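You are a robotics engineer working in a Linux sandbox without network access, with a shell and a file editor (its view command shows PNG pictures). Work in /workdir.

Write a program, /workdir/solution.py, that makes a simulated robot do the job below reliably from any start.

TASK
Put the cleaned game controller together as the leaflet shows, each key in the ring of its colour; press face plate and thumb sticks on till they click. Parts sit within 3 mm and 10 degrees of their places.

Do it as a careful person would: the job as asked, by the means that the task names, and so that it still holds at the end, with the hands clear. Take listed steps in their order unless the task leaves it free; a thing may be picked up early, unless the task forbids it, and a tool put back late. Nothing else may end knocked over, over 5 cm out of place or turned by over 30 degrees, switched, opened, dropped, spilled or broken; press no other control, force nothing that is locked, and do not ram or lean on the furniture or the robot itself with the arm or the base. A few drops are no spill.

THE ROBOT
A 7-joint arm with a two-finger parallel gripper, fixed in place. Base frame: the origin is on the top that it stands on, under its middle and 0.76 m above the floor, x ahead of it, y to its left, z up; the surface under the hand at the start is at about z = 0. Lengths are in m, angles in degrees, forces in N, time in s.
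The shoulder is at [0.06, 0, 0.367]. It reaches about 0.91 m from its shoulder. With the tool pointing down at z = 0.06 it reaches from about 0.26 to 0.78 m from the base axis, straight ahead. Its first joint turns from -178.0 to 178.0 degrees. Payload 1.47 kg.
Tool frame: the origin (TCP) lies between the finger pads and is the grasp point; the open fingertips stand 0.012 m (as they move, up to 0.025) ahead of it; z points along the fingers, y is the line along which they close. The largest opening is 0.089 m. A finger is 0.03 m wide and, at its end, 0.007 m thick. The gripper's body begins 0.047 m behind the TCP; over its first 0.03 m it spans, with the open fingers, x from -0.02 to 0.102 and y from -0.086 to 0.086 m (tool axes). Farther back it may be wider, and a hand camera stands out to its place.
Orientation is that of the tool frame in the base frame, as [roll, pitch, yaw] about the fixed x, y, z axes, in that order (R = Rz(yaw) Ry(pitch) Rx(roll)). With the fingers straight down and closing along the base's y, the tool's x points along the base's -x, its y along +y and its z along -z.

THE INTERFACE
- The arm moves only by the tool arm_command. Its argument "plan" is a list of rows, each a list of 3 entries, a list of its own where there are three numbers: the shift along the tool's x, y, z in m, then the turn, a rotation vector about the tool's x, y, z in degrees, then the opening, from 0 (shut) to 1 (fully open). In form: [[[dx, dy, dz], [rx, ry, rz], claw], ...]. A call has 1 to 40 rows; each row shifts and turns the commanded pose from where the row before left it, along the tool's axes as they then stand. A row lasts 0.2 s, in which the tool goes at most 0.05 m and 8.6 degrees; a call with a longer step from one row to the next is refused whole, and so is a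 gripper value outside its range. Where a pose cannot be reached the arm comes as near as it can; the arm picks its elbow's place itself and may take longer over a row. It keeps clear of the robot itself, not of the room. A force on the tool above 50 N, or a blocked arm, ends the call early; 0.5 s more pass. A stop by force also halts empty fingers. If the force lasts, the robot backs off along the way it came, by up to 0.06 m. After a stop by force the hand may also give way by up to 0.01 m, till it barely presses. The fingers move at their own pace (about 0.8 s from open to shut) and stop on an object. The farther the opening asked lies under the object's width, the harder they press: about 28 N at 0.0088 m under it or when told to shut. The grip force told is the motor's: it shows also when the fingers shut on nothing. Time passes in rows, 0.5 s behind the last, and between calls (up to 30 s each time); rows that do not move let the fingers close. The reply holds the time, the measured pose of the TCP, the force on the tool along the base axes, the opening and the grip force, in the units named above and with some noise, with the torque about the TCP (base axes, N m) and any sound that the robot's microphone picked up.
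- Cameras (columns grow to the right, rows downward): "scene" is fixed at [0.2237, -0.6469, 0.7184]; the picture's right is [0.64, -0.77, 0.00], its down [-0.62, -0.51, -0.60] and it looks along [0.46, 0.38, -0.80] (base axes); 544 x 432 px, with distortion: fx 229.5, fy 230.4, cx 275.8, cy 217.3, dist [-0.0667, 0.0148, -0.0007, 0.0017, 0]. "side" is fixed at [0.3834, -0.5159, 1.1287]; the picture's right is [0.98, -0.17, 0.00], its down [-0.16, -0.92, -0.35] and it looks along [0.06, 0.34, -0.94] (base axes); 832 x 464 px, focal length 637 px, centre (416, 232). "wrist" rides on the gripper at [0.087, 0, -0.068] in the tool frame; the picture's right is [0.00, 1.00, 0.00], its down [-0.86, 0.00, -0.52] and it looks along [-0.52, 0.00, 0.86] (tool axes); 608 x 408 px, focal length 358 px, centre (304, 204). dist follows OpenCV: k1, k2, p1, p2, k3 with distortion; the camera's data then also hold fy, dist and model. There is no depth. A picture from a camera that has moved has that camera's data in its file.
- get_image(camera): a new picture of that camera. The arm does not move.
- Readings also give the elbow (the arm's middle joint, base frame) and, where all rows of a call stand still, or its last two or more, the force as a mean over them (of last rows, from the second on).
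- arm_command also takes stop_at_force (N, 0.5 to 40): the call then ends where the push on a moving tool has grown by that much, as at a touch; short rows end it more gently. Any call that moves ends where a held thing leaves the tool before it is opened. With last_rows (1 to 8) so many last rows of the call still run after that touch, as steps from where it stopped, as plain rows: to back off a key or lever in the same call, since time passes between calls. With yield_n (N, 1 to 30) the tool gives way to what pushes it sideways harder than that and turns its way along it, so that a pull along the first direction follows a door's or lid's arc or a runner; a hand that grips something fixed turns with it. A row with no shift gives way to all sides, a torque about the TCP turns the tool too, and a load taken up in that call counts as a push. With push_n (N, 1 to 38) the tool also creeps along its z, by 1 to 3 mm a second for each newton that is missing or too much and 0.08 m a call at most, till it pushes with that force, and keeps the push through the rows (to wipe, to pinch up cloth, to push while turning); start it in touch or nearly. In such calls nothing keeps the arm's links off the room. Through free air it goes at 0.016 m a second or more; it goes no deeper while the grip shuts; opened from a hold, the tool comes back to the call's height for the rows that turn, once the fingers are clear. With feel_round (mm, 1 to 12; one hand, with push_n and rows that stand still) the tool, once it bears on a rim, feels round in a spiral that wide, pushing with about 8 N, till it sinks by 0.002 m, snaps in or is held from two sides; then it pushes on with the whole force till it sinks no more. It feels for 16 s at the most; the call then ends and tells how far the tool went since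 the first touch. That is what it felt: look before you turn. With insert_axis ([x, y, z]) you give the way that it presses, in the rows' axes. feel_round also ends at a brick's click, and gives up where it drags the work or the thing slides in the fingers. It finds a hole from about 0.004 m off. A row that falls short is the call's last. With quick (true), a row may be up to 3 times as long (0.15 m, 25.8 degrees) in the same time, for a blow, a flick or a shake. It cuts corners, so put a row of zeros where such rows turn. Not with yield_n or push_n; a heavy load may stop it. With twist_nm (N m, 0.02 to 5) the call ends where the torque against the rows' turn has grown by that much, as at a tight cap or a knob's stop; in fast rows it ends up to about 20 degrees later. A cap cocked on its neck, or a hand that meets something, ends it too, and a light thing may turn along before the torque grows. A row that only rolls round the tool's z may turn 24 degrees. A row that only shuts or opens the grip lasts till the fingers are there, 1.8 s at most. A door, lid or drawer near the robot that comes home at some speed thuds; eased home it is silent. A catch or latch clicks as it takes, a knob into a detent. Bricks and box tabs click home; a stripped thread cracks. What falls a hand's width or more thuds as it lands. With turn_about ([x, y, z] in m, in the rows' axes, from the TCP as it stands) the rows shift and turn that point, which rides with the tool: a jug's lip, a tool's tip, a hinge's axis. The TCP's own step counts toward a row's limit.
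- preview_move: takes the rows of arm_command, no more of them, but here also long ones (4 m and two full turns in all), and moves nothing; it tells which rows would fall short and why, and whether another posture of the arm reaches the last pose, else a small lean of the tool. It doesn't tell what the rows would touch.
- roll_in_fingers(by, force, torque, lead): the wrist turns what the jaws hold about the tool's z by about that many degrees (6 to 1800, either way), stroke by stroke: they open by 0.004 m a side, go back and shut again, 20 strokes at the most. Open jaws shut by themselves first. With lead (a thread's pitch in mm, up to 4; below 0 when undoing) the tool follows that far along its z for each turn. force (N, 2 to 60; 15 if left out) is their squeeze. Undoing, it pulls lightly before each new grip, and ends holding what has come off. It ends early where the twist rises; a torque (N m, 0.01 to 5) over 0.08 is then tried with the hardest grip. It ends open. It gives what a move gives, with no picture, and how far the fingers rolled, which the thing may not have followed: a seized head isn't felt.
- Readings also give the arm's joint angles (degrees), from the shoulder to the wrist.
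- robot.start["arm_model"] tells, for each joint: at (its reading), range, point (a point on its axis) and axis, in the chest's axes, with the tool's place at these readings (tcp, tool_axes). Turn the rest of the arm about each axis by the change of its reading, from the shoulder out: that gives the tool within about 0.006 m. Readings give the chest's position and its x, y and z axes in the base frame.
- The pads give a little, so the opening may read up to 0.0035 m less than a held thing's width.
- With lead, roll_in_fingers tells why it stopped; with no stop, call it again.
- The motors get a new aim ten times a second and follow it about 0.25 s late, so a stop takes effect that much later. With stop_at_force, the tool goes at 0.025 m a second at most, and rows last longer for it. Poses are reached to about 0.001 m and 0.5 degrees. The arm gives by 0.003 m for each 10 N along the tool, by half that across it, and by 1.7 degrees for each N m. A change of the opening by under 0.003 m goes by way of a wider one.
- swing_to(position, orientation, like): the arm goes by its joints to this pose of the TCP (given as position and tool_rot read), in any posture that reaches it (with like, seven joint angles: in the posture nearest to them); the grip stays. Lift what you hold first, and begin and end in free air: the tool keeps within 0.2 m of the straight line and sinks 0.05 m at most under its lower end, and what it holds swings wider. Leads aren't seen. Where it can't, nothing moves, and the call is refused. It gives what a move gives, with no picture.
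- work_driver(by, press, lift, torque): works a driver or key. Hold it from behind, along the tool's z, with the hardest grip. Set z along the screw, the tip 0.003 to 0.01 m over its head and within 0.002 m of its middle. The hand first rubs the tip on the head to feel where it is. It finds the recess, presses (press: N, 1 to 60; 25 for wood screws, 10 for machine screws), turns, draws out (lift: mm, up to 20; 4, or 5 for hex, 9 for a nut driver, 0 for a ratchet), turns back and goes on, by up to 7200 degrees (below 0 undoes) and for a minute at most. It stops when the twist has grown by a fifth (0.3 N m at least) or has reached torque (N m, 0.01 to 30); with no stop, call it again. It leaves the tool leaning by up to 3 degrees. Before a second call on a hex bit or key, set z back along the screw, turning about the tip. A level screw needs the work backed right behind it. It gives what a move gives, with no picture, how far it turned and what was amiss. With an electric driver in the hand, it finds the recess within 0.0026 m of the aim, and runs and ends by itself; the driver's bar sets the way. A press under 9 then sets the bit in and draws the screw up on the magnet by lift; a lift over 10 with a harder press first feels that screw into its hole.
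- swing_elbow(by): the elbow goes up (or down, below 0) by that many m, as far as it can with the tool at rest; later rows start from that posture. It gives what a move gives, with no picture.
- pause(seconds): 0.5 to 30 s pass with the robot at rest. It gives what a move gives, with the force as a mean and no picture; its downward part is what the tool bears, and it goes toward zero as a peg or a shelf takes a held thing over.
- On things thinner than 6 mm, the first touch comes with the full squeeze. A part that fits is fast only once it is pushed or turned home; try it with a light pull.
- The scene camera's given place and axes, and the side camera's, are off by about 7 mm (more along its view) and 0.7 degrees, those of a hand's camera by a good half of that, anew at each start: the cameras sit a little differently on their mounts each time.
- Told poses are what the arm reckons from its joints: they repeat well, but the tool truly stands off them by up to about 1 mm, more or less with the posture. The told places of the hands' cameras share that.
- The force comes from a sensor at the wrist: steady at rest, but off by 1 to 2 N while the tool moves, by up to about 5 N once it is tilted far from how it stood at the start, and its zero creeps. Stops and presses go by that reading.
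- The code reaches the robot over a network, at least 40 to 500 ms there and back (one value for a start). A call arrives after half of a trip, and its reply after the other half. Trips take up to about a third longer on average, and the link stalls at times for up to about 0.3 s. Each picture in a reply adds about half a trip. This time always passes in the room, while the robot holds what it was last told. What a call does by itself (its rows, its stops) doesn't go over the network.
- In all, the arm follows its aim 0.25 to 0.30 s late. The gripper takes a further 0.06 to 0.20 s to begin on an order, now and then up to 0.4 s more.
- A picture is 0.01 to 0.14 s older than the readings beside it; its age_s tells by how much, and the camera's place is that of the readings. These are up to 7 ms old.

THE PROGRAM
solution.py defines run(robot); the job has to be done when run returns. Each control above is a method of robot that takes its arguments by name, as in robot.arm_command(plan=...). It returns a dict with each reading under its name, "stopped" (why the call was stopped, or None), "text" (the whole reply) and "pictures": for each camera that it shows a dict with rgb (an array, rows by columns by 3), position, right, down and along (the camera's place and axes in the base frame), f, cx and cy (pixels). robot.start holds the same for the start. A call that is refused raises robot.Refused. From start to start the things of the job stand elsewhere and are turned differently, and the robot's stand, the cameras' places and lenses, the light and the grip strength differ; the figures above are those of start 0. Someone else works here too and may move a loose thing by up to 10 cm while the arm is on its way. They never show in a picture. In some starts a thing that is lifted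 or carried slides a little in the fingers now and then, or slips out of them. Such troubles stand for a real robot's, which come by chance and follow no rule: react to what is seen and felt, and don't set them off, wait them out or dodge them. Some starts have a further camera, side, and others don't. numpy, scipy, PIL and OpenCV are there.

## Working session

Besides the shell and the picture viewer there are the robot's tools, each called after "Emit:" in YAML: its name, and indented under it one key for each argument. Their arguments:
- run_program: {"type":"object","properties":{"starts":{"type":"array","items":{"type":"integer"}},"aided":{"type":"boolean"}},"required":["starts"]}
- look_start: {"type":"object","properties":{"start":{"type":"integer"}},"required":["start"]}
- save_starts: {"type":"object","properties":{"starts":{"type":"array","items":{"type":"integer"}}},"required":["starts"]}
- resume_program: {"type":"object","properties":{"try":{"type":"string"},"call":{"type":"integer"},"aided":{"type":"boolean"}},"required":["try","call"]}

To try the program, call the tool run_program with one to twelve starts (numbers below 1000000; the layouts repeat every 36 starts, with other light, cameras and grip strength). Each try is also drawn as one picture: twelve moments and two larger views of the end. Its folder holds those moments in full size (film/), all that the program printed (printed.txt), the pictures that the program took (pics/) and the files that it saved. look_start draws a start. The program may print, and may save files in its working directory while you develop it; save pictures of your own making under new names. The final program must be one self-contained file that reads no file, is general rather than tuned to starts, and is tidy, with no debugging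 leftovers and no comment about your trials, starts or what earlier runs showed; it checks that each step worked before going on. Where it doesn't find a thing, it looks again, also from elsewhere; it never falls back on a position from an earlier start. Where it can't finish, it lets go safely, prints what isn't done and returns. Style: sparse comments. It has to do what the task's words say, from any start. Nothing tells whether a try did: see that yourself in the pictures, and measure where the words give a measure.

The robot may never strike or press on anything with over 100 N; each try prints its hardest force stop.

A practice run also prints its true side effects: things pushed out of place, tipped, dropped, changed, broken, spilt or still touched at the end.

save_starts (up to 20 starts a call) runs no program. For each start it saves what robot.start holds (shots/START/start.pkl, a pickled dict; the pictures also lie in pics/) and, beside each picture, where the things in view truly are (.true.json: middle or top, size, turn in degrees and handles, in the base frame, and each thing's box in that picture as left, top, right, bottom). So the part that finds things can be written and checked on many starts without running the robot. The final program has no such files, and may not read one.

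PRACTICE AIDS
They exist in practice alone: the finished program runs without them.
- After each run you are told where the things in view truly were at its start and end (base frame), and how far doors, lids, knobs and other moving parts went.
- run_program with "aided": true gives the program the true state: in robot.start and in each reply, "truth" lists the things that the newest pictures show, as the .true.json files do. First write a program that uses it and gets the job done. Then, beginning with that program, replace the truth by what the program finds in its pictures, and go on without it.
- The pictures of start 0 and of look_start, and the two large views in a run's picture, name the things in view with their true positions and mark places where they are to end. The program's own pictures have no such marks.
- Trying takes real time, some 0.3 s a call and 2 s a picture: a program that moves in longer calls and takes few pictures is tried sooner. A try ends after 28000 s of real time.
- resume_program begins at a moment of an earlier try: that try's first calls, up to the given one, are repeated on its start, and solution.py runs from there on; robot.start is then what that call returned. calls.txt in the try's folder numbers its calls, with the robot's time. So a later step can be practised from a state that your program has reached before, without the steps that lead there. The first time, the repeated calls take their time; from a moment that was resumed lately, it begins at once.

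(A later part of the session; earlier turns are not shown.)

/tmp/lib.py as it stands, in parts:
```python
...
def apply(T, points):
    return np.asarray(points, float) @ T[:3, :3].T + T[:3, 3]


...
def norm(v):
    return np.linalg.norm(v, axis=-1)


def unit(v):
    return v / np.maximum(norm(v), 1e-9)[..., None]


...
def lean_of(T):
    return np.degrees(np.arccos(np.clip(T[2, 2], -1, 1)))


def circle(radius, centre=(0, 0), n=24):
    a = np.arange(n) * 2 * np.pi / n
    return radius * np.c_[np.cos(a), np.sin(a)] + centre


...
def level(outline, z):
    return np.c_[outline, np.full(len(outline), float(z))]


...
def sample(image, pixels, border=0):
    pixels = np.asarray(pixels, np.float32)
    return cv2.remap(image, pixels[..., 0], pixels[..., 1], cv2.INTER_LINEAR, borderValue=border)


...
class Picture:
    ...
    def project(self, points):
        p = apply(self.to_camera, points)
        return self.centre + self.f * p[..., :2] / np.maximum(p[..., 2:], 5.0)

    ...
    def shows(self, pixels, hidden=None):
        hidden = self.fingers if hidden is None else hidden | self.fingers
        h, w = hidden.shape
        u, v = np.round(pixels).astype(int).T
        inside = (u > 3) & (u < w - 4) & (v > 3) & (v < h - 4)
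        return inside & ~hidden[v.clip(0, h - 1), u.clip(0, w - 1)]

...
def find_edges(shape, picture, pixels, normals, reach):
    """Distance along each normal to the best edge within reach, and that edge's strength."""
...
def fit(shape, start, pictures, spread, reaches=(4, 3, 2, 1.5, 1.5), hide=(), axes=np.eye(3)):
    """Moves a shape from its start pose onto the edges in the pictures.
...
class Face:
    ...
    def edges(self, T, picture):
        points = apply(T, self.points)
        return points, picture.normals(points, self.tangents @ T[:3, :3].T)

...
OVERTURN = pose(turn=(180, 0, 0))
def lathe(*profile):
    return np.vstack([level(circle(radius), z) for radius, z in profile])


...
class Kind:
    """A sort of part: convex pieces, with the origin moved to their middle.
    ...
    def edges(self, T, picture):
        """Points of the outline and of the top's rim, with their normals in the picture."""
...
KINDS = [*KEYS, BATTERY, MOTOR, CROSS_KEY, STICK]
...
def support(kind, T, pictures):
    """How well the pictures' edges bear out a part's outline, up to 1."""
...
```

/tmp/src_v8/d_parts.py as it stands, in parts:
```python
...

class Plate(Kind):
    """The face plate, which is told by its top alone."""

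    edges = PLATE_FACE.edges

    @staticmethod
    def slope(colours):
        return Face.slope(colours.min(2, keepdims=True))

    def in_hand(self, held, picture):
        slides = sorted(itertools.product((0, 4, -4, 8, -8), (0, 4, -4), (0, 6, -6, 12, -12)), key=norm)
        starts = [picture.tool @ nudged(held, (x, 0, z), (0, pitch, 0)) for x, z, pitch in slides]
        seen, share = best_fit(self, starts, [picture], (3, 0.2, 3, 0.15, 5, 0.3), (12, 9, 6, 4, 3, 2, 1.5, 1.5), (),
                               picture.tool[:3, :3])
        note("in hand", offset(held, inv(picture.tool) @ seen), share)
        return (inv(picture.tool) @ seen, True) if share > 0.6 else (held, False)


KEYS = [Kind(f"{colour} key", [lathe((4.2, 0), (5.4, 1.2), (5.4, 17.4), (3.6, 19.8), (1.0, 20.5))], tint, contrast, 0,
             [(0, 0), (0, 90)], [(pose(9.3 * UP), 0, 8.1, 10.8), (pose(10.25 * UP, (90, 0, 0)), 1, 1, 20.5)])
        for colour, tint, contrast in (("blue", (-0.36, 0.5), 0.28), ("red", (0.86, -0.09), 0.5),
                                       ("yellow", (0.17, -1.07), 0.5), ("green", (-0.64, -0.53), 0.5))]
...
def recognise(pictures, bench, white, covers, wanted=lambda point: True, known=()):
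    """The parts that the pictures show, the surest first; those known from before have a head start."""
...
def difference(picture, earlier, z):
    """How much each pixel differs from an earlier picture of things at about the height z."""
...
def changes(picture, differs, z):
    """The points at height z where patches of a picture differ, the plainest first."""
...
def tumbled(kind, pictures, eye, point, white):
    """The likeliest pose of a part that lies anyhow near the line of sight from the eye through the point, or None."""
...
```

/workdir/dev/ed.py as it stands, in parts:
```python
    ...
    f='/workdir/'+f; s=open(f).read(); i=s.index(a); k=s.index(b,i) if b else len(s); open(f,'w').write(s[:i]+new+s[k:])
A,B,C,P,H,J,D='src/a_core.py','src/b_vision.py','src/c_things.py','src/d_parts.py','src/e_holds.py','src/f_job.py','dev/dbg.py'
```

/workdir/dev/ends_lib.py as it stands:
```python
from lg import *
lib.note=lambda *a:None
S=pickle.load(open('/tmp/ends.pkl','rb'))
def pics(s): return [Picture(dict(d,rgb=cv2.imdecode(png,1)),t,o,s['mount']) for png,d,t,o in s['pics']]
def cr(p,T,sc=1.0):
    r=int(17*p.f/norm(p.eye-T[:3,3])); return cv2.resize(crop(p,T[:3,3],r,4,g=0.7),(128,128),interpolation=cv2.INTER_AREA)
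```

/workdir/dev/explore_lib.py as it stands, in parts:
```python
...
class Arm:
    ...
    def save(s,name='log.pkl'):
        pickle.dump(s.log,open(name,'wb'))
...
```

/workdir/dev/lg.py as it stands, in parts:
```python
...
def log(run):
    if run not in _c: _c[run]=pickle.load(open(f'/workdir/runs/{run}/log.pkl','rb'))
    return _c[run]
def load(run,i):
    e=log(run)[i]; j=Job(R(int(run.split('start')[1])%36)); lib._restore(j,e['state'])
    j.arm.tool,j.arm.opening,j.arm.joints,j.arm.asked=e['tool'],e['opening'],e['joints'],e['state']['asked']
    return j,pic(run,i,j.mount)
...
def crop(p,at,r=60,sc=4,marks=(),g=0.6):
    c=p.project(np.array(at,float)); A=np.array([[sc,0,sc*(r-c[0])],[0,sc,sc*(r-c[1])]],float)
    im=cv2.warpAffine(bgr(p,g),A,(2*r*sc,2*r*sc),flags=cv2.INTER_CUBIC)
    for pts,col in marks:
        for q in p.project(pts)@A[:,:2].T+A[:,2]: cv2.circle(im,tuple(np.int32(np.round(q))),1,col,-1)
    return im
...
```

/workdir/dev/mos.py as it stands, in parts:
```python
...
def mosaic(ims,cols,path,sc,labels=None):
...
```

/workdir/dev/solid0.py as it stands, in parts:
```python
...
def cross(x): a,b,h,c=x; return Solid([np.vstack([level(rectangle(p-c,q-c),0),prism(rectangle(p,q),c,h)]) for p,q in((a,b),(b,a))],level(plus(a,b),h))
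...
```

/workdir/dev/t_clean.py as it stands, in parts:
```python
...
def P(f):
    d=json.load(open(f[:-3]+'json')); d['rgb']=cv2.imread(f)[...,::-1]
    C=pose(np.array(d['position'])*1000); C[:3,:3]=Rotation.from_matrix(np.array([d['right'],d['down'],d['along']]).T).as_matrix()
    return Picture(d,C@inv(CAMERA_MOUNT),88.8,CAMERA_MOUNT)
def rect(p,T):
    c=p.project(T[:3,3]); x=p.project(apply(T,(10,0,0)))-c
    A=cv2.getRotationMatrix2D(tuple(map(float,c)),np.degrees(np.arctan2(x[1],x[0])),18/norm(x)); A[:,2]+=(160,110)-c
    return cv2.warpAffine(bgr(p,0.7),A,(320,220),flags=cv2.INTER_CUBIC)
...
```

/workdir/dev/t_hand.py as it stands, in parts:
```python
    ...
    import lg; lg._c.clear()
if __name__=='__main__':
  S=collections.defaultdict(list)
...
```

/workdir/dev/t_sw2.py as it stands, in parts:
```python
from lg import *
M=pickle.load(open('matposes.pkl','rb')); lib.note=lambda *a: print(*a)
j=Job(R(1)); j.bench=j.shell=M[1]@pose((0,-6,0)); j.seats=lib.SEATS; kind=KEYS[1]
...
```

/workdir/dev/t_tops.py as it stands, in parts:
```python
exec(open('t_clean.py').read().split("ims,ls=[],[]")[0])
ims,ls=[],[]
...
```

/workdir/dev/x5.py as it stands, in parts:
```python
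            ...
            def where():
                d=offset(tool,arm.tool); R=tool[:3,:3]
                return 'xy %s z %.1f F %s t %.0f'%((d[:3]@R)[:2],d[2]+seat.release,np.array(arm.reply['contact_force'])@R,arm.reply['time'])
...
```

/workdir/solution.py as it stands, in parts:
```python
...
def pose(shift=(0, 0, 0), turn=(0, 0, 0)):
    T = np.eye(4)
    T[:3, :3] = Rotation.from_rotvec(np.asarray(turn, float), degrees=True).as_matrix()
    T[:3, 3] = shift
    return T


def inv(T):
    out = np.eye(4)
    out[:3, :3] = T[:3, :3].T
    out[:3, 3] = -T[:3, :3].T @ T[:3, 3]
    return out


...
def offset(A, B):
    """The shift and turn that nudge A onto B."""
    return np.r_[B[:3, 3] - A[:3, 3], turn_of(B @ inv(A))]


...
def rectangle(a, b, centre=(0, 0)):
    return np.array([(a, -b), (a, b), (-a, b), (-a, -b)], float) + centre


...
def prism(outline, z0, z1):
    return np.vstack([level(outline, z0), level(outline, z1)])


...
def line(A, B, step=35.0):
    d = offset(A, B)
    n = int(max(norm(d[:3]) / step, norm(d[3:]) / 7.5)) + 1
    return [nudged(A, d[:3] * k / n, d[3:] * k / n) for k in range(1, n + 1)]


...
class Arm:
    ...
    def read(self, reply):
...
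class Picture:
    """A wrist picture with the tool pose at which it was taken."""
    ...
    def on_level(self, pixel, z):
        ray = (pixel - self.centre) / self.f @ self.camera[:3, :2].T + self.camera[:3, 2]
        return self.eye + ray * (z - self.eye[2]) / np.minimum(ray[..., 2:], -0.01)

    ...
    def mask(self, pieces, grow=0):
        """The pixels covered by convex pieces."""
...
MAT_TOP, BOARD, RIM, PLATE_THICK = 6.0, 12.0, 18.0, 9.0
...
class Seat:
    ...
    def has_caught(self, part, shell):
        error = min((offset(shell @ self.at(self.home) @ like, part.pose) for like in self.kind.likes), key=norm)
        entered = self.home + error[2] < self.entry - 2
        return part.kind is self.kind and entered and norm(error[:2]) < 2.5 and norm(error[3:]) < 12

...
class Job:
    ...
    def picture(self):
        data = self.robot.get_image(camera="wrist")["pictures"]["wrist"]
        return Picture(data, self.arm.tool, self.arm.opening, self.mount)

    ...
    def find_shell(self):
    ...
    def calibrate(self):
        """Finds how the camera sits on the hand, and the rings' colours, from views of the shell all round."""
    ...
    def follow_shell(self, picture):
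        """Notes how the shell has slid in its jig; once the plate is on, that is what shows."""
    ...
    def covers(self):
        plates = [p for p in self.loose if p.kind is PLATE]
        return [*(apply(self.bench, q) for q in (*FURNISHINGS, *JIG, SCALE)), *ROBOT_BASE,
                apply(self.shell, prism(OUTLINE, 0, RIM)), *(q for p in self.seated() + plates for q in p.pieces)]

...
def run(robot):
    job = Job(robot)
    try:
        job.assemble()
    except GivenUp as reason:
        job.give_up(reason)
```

View /tmp/m.png

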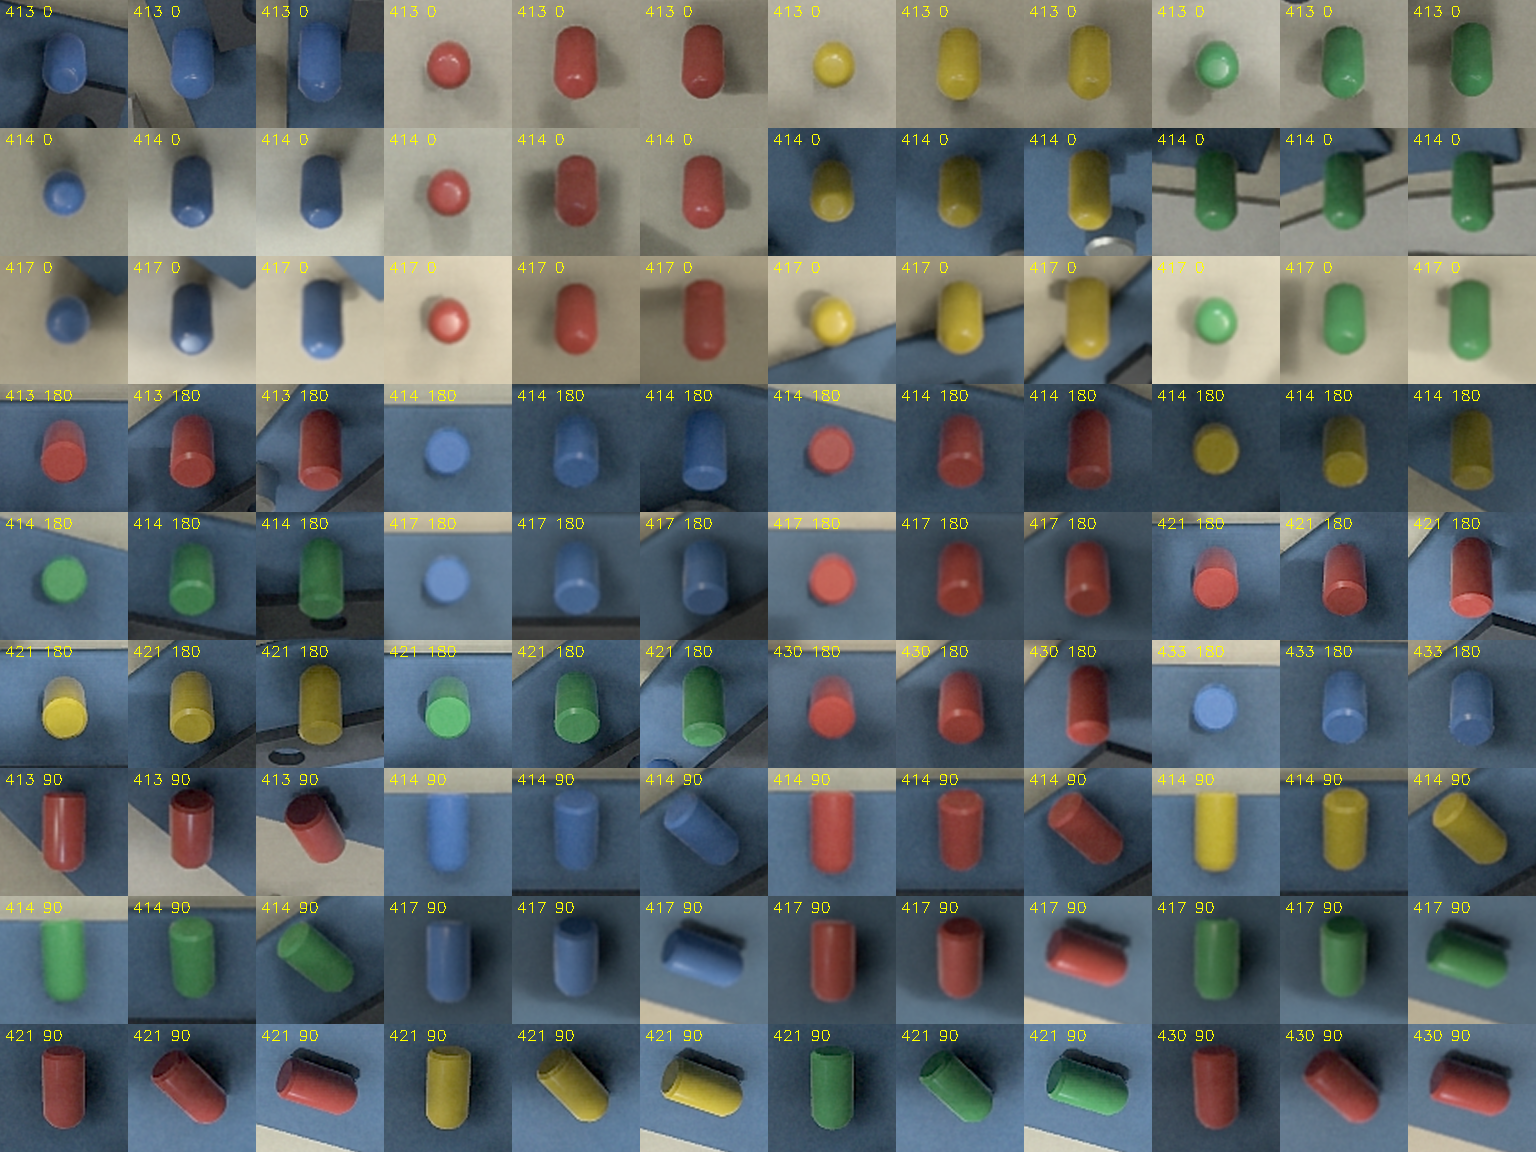

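```bash
cd /workdir/dev && cat > t_prof2.py <<'E'
from ends_lib import *
acc=[]
for s in S:
    if s['src']!='rig' or abs(lean_of(s['T'])-90)>5 or s['k']==0: continue
    T=s['T']; p=pics(s)[0]; v=unit(p.eye-T[:3,3]); ax=T[:3,2]
    if abs(v@ax)>0.17: continue
    side=unit(np.cross(v,ax)); z,r=np.meshgrid(np.arange(-13,13.01,0.1),np.arange(-8,8.01,0.1))
    im=sample(p.rgb,p.project(T[:3,3]+z[...,None]*ax+r[...,None]*side))
    g=norm(np.dstack(np.gradient(cv2.GaussianBlur(im,(0,0),2),axis=(0,1)))); acc.append(g/np.percentile(g,95))
g=np.mean(acc,0); g=(g+g[::-1])/2; print(len(acc))
im=cv2.cvtColor(cv2.resize(np.uint8(255*g/g.max()),None,fx=4,fy=4),cv2.COLOR_GRAY2BGR)
for prof,col in (([(0,0),(4.2,0),(5.4,1.2),(5.4,17.4),(3.6,19.8),(1,20.5)],(0,0,255)),([(0,0),(4.8,0),(5.4,.6),(5.4,17),(4.4,19.4),(2.4,20.5)],(0,255,0))):
    cv2.polylines(im,[np.int32([((z-10.25+13)*40+2,(8+(r if col[1] else -r))*40+2) for r,z in prof])],False,col,1)
cv2.imwrite('/tmp/m.png',im)
E
python t_prof2.py
cat > t_cues.py <<'E'
from ends_lib import *
def mk(k,prof):
    K=KINDS[k]; return Kind(K.name,[lathe(*prof)],K.tint,K.contrast,0,[(0,0)],[])
PROFS=dict(old=[(4.2,0),(5.4,1.2),(5.4,17.4),(3.6,19.8),(1,20.5)],new=[(4.8,0),(5.4,.6),(5.4,17),(4.4,19.4),(2.4,20.5)],
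  sharp=[(5.1,0),(5.4,.3),(5.4,16.8),(4.2,19.3),(2.2,20.5)])
def misfit(K,T,ps):
    out=[]
    for p in ps:
        pts,n=K.edges(T,p); px=p.project(pts); ok=p.shows(px)
        if ok.mean()<0.5: continue
        g,st=find_edges(K,p,px[ok],n[ok],3); g=(g-np.median(g))*norm(T[:3,3]-p.eye)/p.f
        out.append(np.where(st>1,np.abs(g).clip(0,0.7),0.7))
    return np.mean(np.concatenate(out)) if out else 0.7
def uneven(T,ps,r=3.7):
    out=[]
    for p in ps:
        pts=apply(T,level(np.vstack([circle(q,n=int(6*q)+1) for q in np.arange(0.5,r+.01,0.4)]),10.25))
        c=np.log(sample(cv2.GaussianBlur(p.rgb,(0,0),0.6),p.project(pts)[None])[0]+20); out.append(c.mean(1).std())
    return out
R_=[]
for s in S:
    ps=pics(s); T=s['T']; lean=lean_of(T); row=dict(run=s['run'],idx=s['idx'],k=s['k'],src=s['src'],lean=lean)
    if lean>135: T=T@OVERTURN
    for name,prof in PROFS.items():
        K=mk(s['k'],prof); f=[fit(K,U,ps[:2],(3,3,0.3,0.2,0.2,10))[0] for U in (T,T@OVERTURN)]
        row[name+'_sup']=support(K,f[0],ps[:2])-support(K,f[1],ps[:2]); row[name+'_mis']=misfit(K,f[1],ps[:2])-misfit(K,f[0],ps[:2])
        if name=='new' and not 45<lean<135: u=uneven(f[1]@OVERTURN,ps[:2]); row['un0'],row['un1']=u; row['unm']=np.mean(u)
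    R_.append(row)
pickle.dump(R_,open('/tmp/cues.pkl','wb'))
np.set_printoptions(precision=3)
for key in [k for k in R_[0] if '_' in k or k[:2]=='un']:
    print(key)
    for lab,sel in (('up',lambda r:r['lean']<45),('down',lambda r:r['lean']>135),('lie rig',lambda r:45<r['lean']<135 and r['src']=='rig'),('lie log',lambda r:45<r['lean']<135 and r['src']=='log')):
        v=np.sort([r[key] for r in R_ if sel(r) and key in r])
        if len(v): print('  %-8s'%lab,v[:6],'med %.3f'%np.median(v),v[-4:])
E
time python t_cues.py
```

```text
18
old_sup
  up       [-0.108 -0.045 -0.044 -0.024 -0.023 -0.021] med 0.056 [0.204 0.205 0.206 0.211]
  down     [-0.169 -0.108 -0.09  -0.089 -0.086 -0.085] med -0.044 [-0.009  0.005  0.045  0.047]
  lie rig  [0.015 0.015 0.031 0.036 0.042 0.045] med 0.064 [0.095 0.096 0.101 0.111]
  lie log  [-0.081 -0.05   0.031  0.031  0.037  0.055] med 0.070 [0.089 0.096 0.099 0.103]
old_mis
  up       [-0.14  -0.103 -0.075 -0.066 -0.06  -0.052] med 0.089 [0.157 0.163 0.166 0.179]
  down     [-0.15  -0.136 -0.127 -0.125 -0.116 -0.091] med -0.076 [-0.036 -0.016 -0.002  0.049]
  lie rig  [0.011 0.016 0.028 0.031 0.032 0.039] med 0.066 [0.098 0.102 0.111 0.112]
  lie log  [-0.063 -0.059  0.005  0.026  0.028  0.029] med 0.068 [0.104 0.105 0.108 0.111]
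new_sup
  up       [-0.075 -0.074 -0.035 -0.029 -0.021 -0.015] med 0.087 [0.244 0.246 0.246 0.247]
  down     [-0.166 -0.136 -0.08  -0.069 -0.062 -0.055] med -0.028 [0.02  0.043 0.053 0.056]
  lie rig  [0.032 0.033 0.046 0.056 0.059 0.059] med 0.091 [0.124 0.137 0.141 0.159]
  lie log  [-0.103 -0.052  0.037  0.05   0.051  0.056] med 0.081 [0.11  0.114 0.131 0.131]
new_mis
  up       [-0.145 -0.112 -0.068 -0.065 -0.059 -0.055] med 0.114 [0.217 0.228 0.23  0.237]
  down     [-0.195 -0.129 -0.116 -0.095 -0.095 -0.093] med -0.056 [0.01  0.02  0.022 0.026]
  lie rig  [0.03  0.034 0.038 0.04  0.042 0.048] med 0.075 [0.114 0.115 0.119 0.123]
  lie log  [-0.087 -0.062  0.004  0.029  0.03   0.039] med 0.061 [0.108 0.11  0.112 0.125]
un0
  up       [0.034 0.044 0.048 0.048 0.05  0.054] med 0.149 [0.25  0.255 0.258 0.273]
  down     [0.008 0.011 0.011 0.012 0.012 0.015] med 0.024 [0.05  0.051 0.117 0.119]
un1
  up       [0.055 0.059 0.061 0.064 0.069 0.079] med 0.152 [0.4   0.42  0.447 0.458]
  down     [0.011 0.012 0.016 0.017 0.018 0.018] med 0.021 [0.04  0.041 0.048 0.049]
unm
  up       [0.055 0.059 0.076 0.077 0.081 0.082] med 0.151 [0.315 0.322 0.328 0.329]
  down     [0.009 0.012 0.016 0.017 0.017 0.017] med 0.022 [0.045 0.048 0.071 0.079]
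sharp_sup
  up       [-0.114 -0.092 -0.057 -0.027 -0.027 -0.011] med 0.130 [0.314 0.324 0.331 0.339]
  down     [-0.227 -0.19  -0.162 -0.1   -0.092 -0.078] med -0.046 [0.041 0.068 0.075 0.081]
  lie rig  [0.043 0.062 0.063 0.066 0.071 0.077] med 0.123 [0.157 0.158 0.169 0.174]
  lie log  [-0.121 -0.062  0.055  0.055  0.069  0.08 ] med 0.102 [0.133 0.144 0.152 0.153]
sharp_mis
  up       [-0.161 -0.137 -0.076 -0.069 -0.067 -0.052] med 0.132 [0.242 0.243 0.268 0.269]
  down     [-0.209 -0.154 -0.148 -0.123 -0.106 -0.09 ] med -0.072 [0.011 0.014 0.031 0.038]
  lie rig  [0.048 0.05  0.053 0.058 0.059 0.062] med 0.086 [0.123 0.123 0.126 0.129]
  lie log  [-0.084 -0.042 -0.001  0.032  0.039  0.046] med 0.072 [0.116 0.117 0.119 0.122]
real	1m14.858s
user	1m4.436s
sys	0m7.636s
```

View /tmp/m.png

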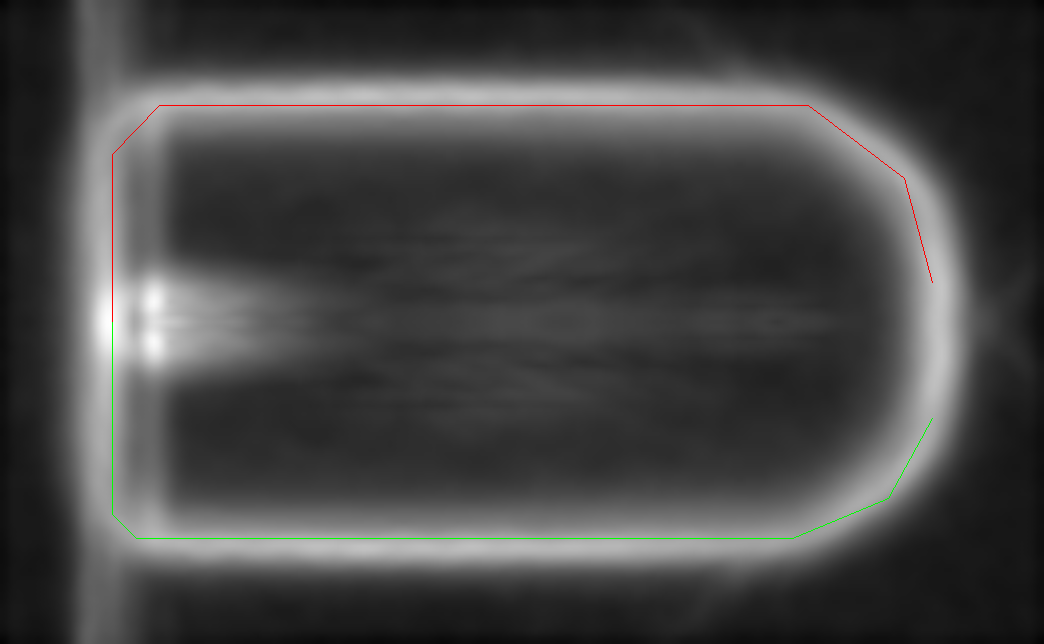

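```bash
cd /workdir/dev && python - <<'E'
from ends_lib import *
R_=pickle.load(open('/tmp/cues.pkl','rb')); ims,ls=[],[]
def show(sel,key,n,sign=1):
    for i in sorted([i for i,r in enumerate(R_) if sel(r)],key=lambda i:sign*R_[i][key])[:n]:
        r=R_[i]
        for q,p in enumerate(pics(S[i])[:2]): ims.append(cr(p,S[i]['T'])); ls.append(f"{r['run'][-3:]} {r['idx'][0]} {r['lean']:.0f}" if q==0 else f"{r.get('un0',0):.2f} {r.get('un1',0):.2f} {r['sharp_sup']:.2f}")
show(lambda r:r['lean']<45,'un1',6); show(lambda r:r['lean']<45,'un0',6); show(lambda r:r['lean']<45,'sharp_sup',6)
show(lambda r:r['lean']>135,'unm',6,-1); show(lambda r:45<r['lean']<135,'sharp_sup',6)
mosaic(ims,12,'/tmp/m.png',1,ls)
E
grep -n "red key" ../runs/055_start334/notes.txt | cut -c1-150
```

```text
64: 332 p45 found red key [ 267.4 -118.8  -1.1] 90.00 0.70
65: 332 p45 restage red key 90.00 90.00 [-8.4 0.0 22.1] 4.77 [ 0.0 -68.0  5.4] 20.59 52.08
68: 374 p48 found red key [ 0.9 -68.0  5.7] 89.99 0.79
69: 374 p48 restage red key 89.99 0.00 [-9.5 0.0 25.4] 4.39 [ 80.0 -94.0 10.2] 30.29 30.29
73: 418 p51 found red key [ 80.1 -92.6 11.1] 0.02 0.82
81: 455 p54 sits red key [ 0.4 -0.6 0.0] 0.68 0.04
83: 458 p55 sits red key [-0.1 -1.4 -0.0] 0.75 0.03
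113: 561 p68 sits red key [ 0.0 -1.2 0.0] 0.67 0.00
```

View /tmp/m.png

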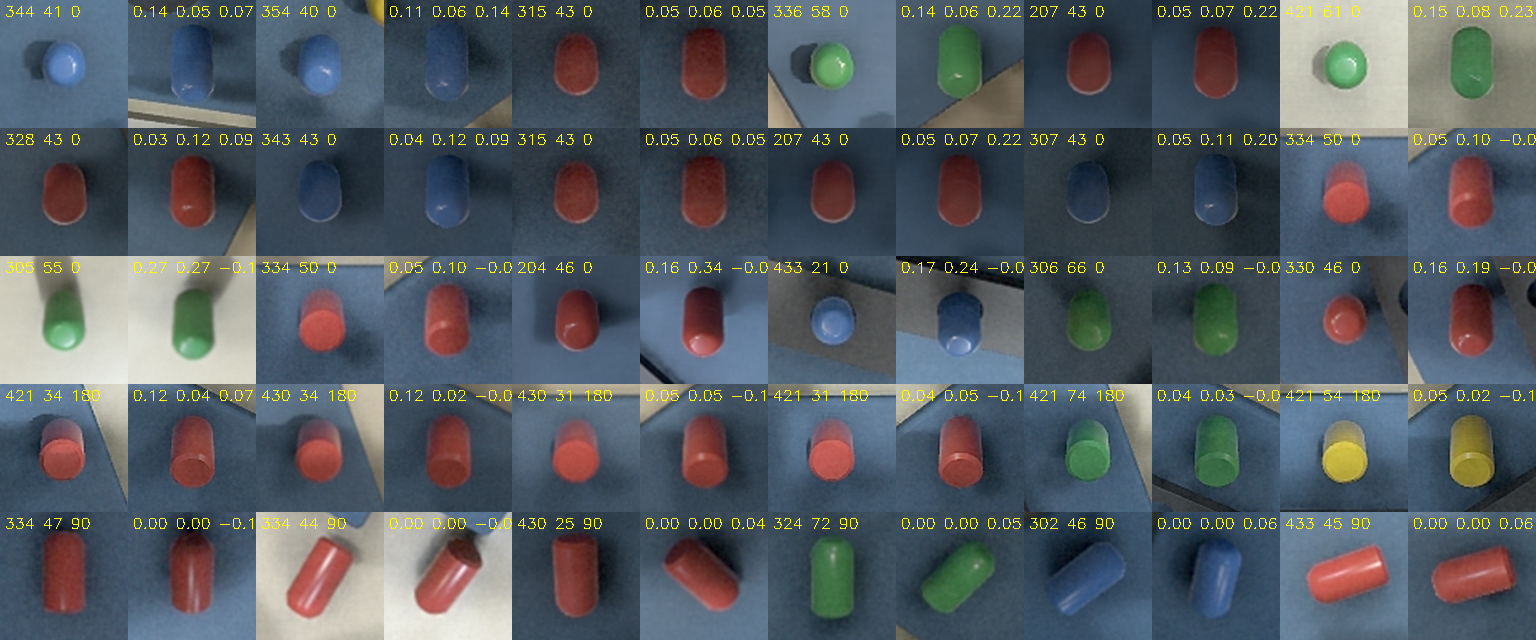

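```bash
cd /workdir && python - <<'E'
s=open('src/d_parts.py').read()
s=s.replace('''class Plate(Kind):''','''class Key(Kind):
    """A push key, whose flat foot is told from its dome by the outline, and by its even shade where it shows."""

    def shading(self, T, picture):
        """How uneven the picture is where the foot would be."""
        disc = level(np.vstack([circle(r, n=int(6 * r)) for r in np.arange(0.5, 4.2, 0.5)]), -self.half)
        shifts = level(np.array(list(itertools.product(np.arange(-1.5, 1.6, 0.5), repeat=2))), 0)
        shades = np.log(cv2.GaussianBlur(picture.rgb, (0, 0), 0.6) + 20).mean(2)
        return sample(shades, picture.project(apply(T, disc + shifts[:, None]))).std(1).min()

    def righted(self, T, pictures):
        up, down = sorted((fit(self, U, pictures, (2, 2, 0.3, 0.2, 0.2, 5))[0] for U in (T, T @ OVERTURN)), key=lean_of)
        odds = support(self, up, pictures) - support(self, down, pictures)
        shading = [self.shading(down, p) for p in pictures if down[:3, 2] @ unit(down[:3, 3] - p.eye) > 0.6]
        self.last = odds, shading, support(self, up, pictures), up
        if lean_of(up) < 45 and shading:
            odds += 10 * (np.mean(shading) - 0.03)
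        return up if odds > 0 else down


class Plate(Kind):''')
s=s.replace('''KEYS = [Kind(f"{colour} key", [lathe((4.2, 0), (5.4, 1.2), (5.4, 17.4), (3.6, 19.8), (1.0, 20.5))], tint, contrast, 0,
             [(0, 0), (0, 90)],''','''KEYS = [Key(f"{colour} key", [lathe((5.0, 0), (5.4, 0.4), (5.4, 17), (3.8, 19.6), (1.6, 20.5))], tint, contrast, 0,
            [(0, 0), (0, 90)],''')
open('src/d_parts.py','w').write(s)
E
sh build.sh; cp dev/final_v2.py solution.py; cd dev; cat > t_cues2.py <<'E'
from ends_lib import *
old=Kind('k',[lathe((4.2,0),(5.4,1.2),(5.4,17.4),(3.6,19.8),(1,20.5))],(0,0),0,0,[(0,0)],[])
rows=[]
for s in S:
    K=KINDS[s['k']]; T=s['T']; ps=pics(s)[:2]
    if s['run']=='055_start334' and s['k']==1: T=T@OVERTURN
    out=K.righted(T@OVERTURN if lean_of(T)>135 else T,ps); odds,sh,sup,up=K.last
    o=fit(old,up,ps,(2,2,0.3,0.2,0.2,5))[0]
    rows.append((lean_of(T),odds,np.mean(sh or [0]),np.max(sh or [0]),out[:3,2]@T[:3,2],sup-support(old,o,ps),norm(offset(o,up)[:2]),s['k']))
rows=np.array(rows); np.save('/tmp/rows.npy',rows); np.set_printoptions(precision=3)
for lab,m in (('up',rows[:,0]<45),('down',rows[:,0]>135),('lie',abs(rows[:,0]-90)<45)):
    r=rows[m]; print(lab,len(r),'wrong',(r[:,4]<0).sum(),'support gain',r[:,5].mean().round(3),'shift',np.percentile(r[:,6],[50,95]))
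    for c,n in ((1,'odds'),(2,'mean'),(3,'max')):
        v=np.sort(abs(r[:,c]) if lab=='lie' else r[:,c]); print('   ',n,v[:7],np.median(v).round(3),v[-5:])
im=np.zeros((600,900,3),np.uint8)
for r in rows:
    if abs(r[0]-90)>45: cv2.circle(im,(int(r[2]*5000),int(400-r[1]*1200)),3,(0,255,0) if r[0]<45 else (0,0,255),-1)
cv2.line(im,(0,400),(900,400),(90,90,90))
for x in range(0,900,50): cv2.putText(im,'%.2f'%(x/5000),(x,590),0,0.35,(255,255,255))
cv2.imwrite('/tmp/m.png',im)
E
time python t_cues2.py
```

```text
up 287 wrong 0 support gain -0.0 shift [0.177 0.393]
    odds [-0.126 -0.066 -0.032 -0.021 -0.015 -0.015 -0.008] 0.116 [0.277 0.29  0.29  0.298 0.336]
    mean [0.051 0.054 0.058 0.068 0.069 0.074 0.074] 0.116 [0.231 0.235 0.248 0.253 0.257]
    max [0.054 0.056 0.064 0.073 0.078 0.081 0.082] 0.129 [0.302 0.307 0.314 0.318 0.351]
down 27 wrong 8 support gain -0.034 shift [0.371 0.745]
    odds [-0.206 -0.195 -0.15  -0.143 -0.109 -0.087 -0.08 ] -0.051 [0.017 0.027 0.061 0.061 0.087]
    mean [0.014 0.017 0.017 0.018 0.018 0.019 0.019] 0.024 [0.042 0.044 0.058 0.061 0.079]
    max [0.016 0.018 0.019 0.02  0.021 0.022 0.024] 0.027 [0.05  0.051 0.08  0.089 0.1  ]
lie 54 wrong 0 support gain -0.016 shift [0.143 0.658]
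    odds [0.039 0.057 0.059 0.063 0.07  0.07  0.07 ] 0.112 [0.154 0.154 0.157 0.171 0.173]
    mean [0. 0. 0. 0. 0. 0. 0.] 0.0 [0. 0. 0. 0. 0.]
    max [0. 0. 0. 0. 0. 0. 0.] 0.0 [0. 0. 0. 0. 0.]
real	0m49.834s
user	0m43.856s
sys	0m5.717s
```

View /tmp/m.png

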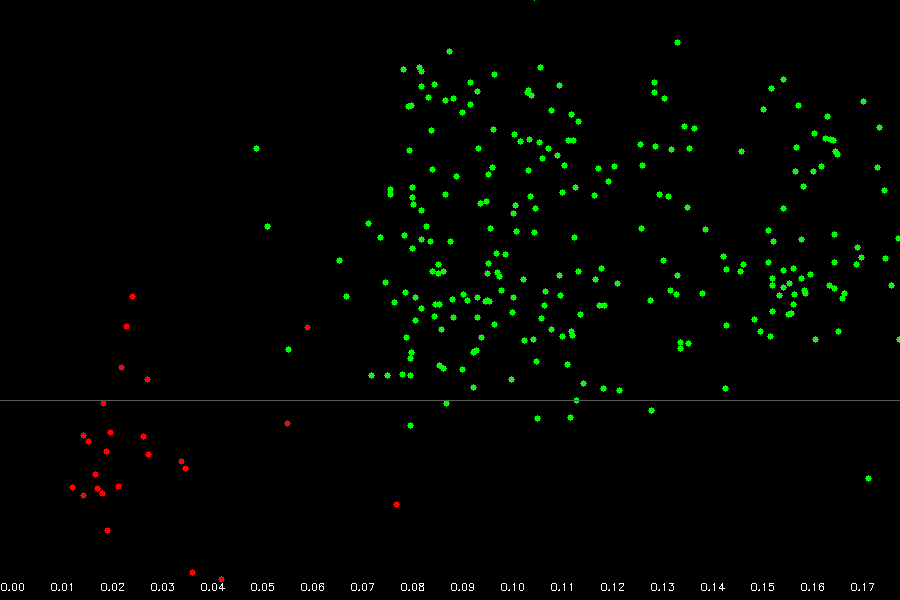

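```bash
cd /workdir && sed -i 's/np.mean(shading) - 0.03)/np.mean(shading) - 0.04)/' src/d_parts.py && sh build.sh; cp dev/final_v2.py solution.py; cd dev; cat > t_replay.py <<'E'
exec(open('t_clean.py').read().split("def rect")[0])
def job(run):
    j=Job(R(int(run.split('start')[1])%36)); M=pickle.load(open('matposes.pkl','rb')); j.bench=j.shell=M[int(run.split('start')[1])%36]@pose((0,-6,0))
    def get(n):
        p=P(f'/workdir/runs/{run}/pics/{n:03d}_wrist.png'); d=dict(rgb=p.rgb,f=p.f,cx=304,cy=204); return Picture(d,p.tool,88.8,j.mount)
    return j,get
def feed(j,get,ns):
    ns=list(ns); j.look=lambda *a,**k:get(ns.pop(0))
def setup(run):
    j,get=job(run); feed(j,get,[5,7,10,12,15,17,20]); j.find_shell(); j.calibrate(); return j,get
def insp(j,get,kind,ns):
    p=get(ns[0]); c=p.on_level(p.centre,12); feed(j,get,ns); j.loose=[]
    ps=[get(n) for n in ns]
    for q in recognise(ps,j.bench,j.white,j.covers()):
        if q.kind is kind:
            T=kind.righted(q.pose,ps); print(ns,'at',apply(inv(j.bench),q.centre),'lean %.0f -> %.0f'%(lean_of(q.pose),lean_of(T)),'turned' if T[:3,2]@q.pose[:3,2]<0 else 'kept','axis',T[:3,2]@j.bench[:3,:3],'odds %.3f'%kind.last[0],[round(float(x),3) for x in kind.last[1]],'share %.2f'%q.share)
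            ims.extend(crop(p,q.centre,32,3,[(apply(T,level(circle(5,n=12),-10.25)),(0,255,255))]) for p in ps); ls.extend(map(str,ns))
ims,ls=[],[]
if __name__=='__main__':
    j,get=setup('073_start413')
    for ns in ((181,184),(205,207),(223,226),(248,250),(272,275)): insp(j,get,KEYS[0],ns)
    j,get=setup('074_start430')
    for ns in ((264,266),(289,291)): insp(j,get,KEYS[1],ns)
    j.overview=get(206); p=get(240); j.follow_shell(p); z=MAT_TOP+RIM
    differs=difference(p,j.overview,z)*p.mask([apply(j.shell,prism(rectangle(100,65),0,30))]); point=changes(p,differs,z)[0]
    ps=[get(n) for n in (242,244,246)]; part=tumbled(KEYS[1],ps,p.eye,point,j.white); j.follow_shell(ps[0])
    print('fallen',apply(inv(j.shell),part.centre),lean_of(part.pose),part.share,KEYS[1].last[:2],[s.has_caught(part,j.shell) for s in j.seats[4:8]])
    mosaic(ims,7,'/tmp/m.png',1,ls)
E
python t_replay.py
```

```text
(181, 184) at [260.9 -49.7  10. ] lean 0 -> 0 kept axis [-0. -0.  1.] odds 0.165 [0.125, 0.109] share 0.52
(205, 207) at [109.5  -3.4  10.3] lean 0 -> 0 kept axis [ 0. -0.  1.] odds 0.128 [0.159, 0.098] share 0.63
(223, 226) at [-0.1 84.1 10.1] lean 0 -> 0 kept axis [-0. -0.  1.] odds 0.140 [0.093, 0.164] share 0.55
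(248, 250) at [200.4 -93.3   5.5] lean 90 -> 90 kept axis [ 0.  1. -0.] odds -0.166 [] share 0.62
(272, 275) at [ 80.4 -93.   10.9] lean 0 -> 180 turned axis [-0. -0. -1.] odds -0.068 [0.015, 0.055] share 0.54
(264, 266) at [  2.5 -66.9   5.5] lean 90 -> 90 kept axis [ 1.  -0.1  0. ] odds 0.074 [] share 0.75
(289, 291) at [ 81.2 -94.4  10.9] lean 0 -> 180 turned axis [-0. -0. -1.] odds -0.101 [0.034, 0.048] share 0.71
fallen [64.1 18.9 19.6] 14.208447328339151 0.5659554628953937 (np.float64(0.009707692055616085), [np.float32(0.0722153), np.float32(0.16028193)]) [False, np.False_, False, False]
```

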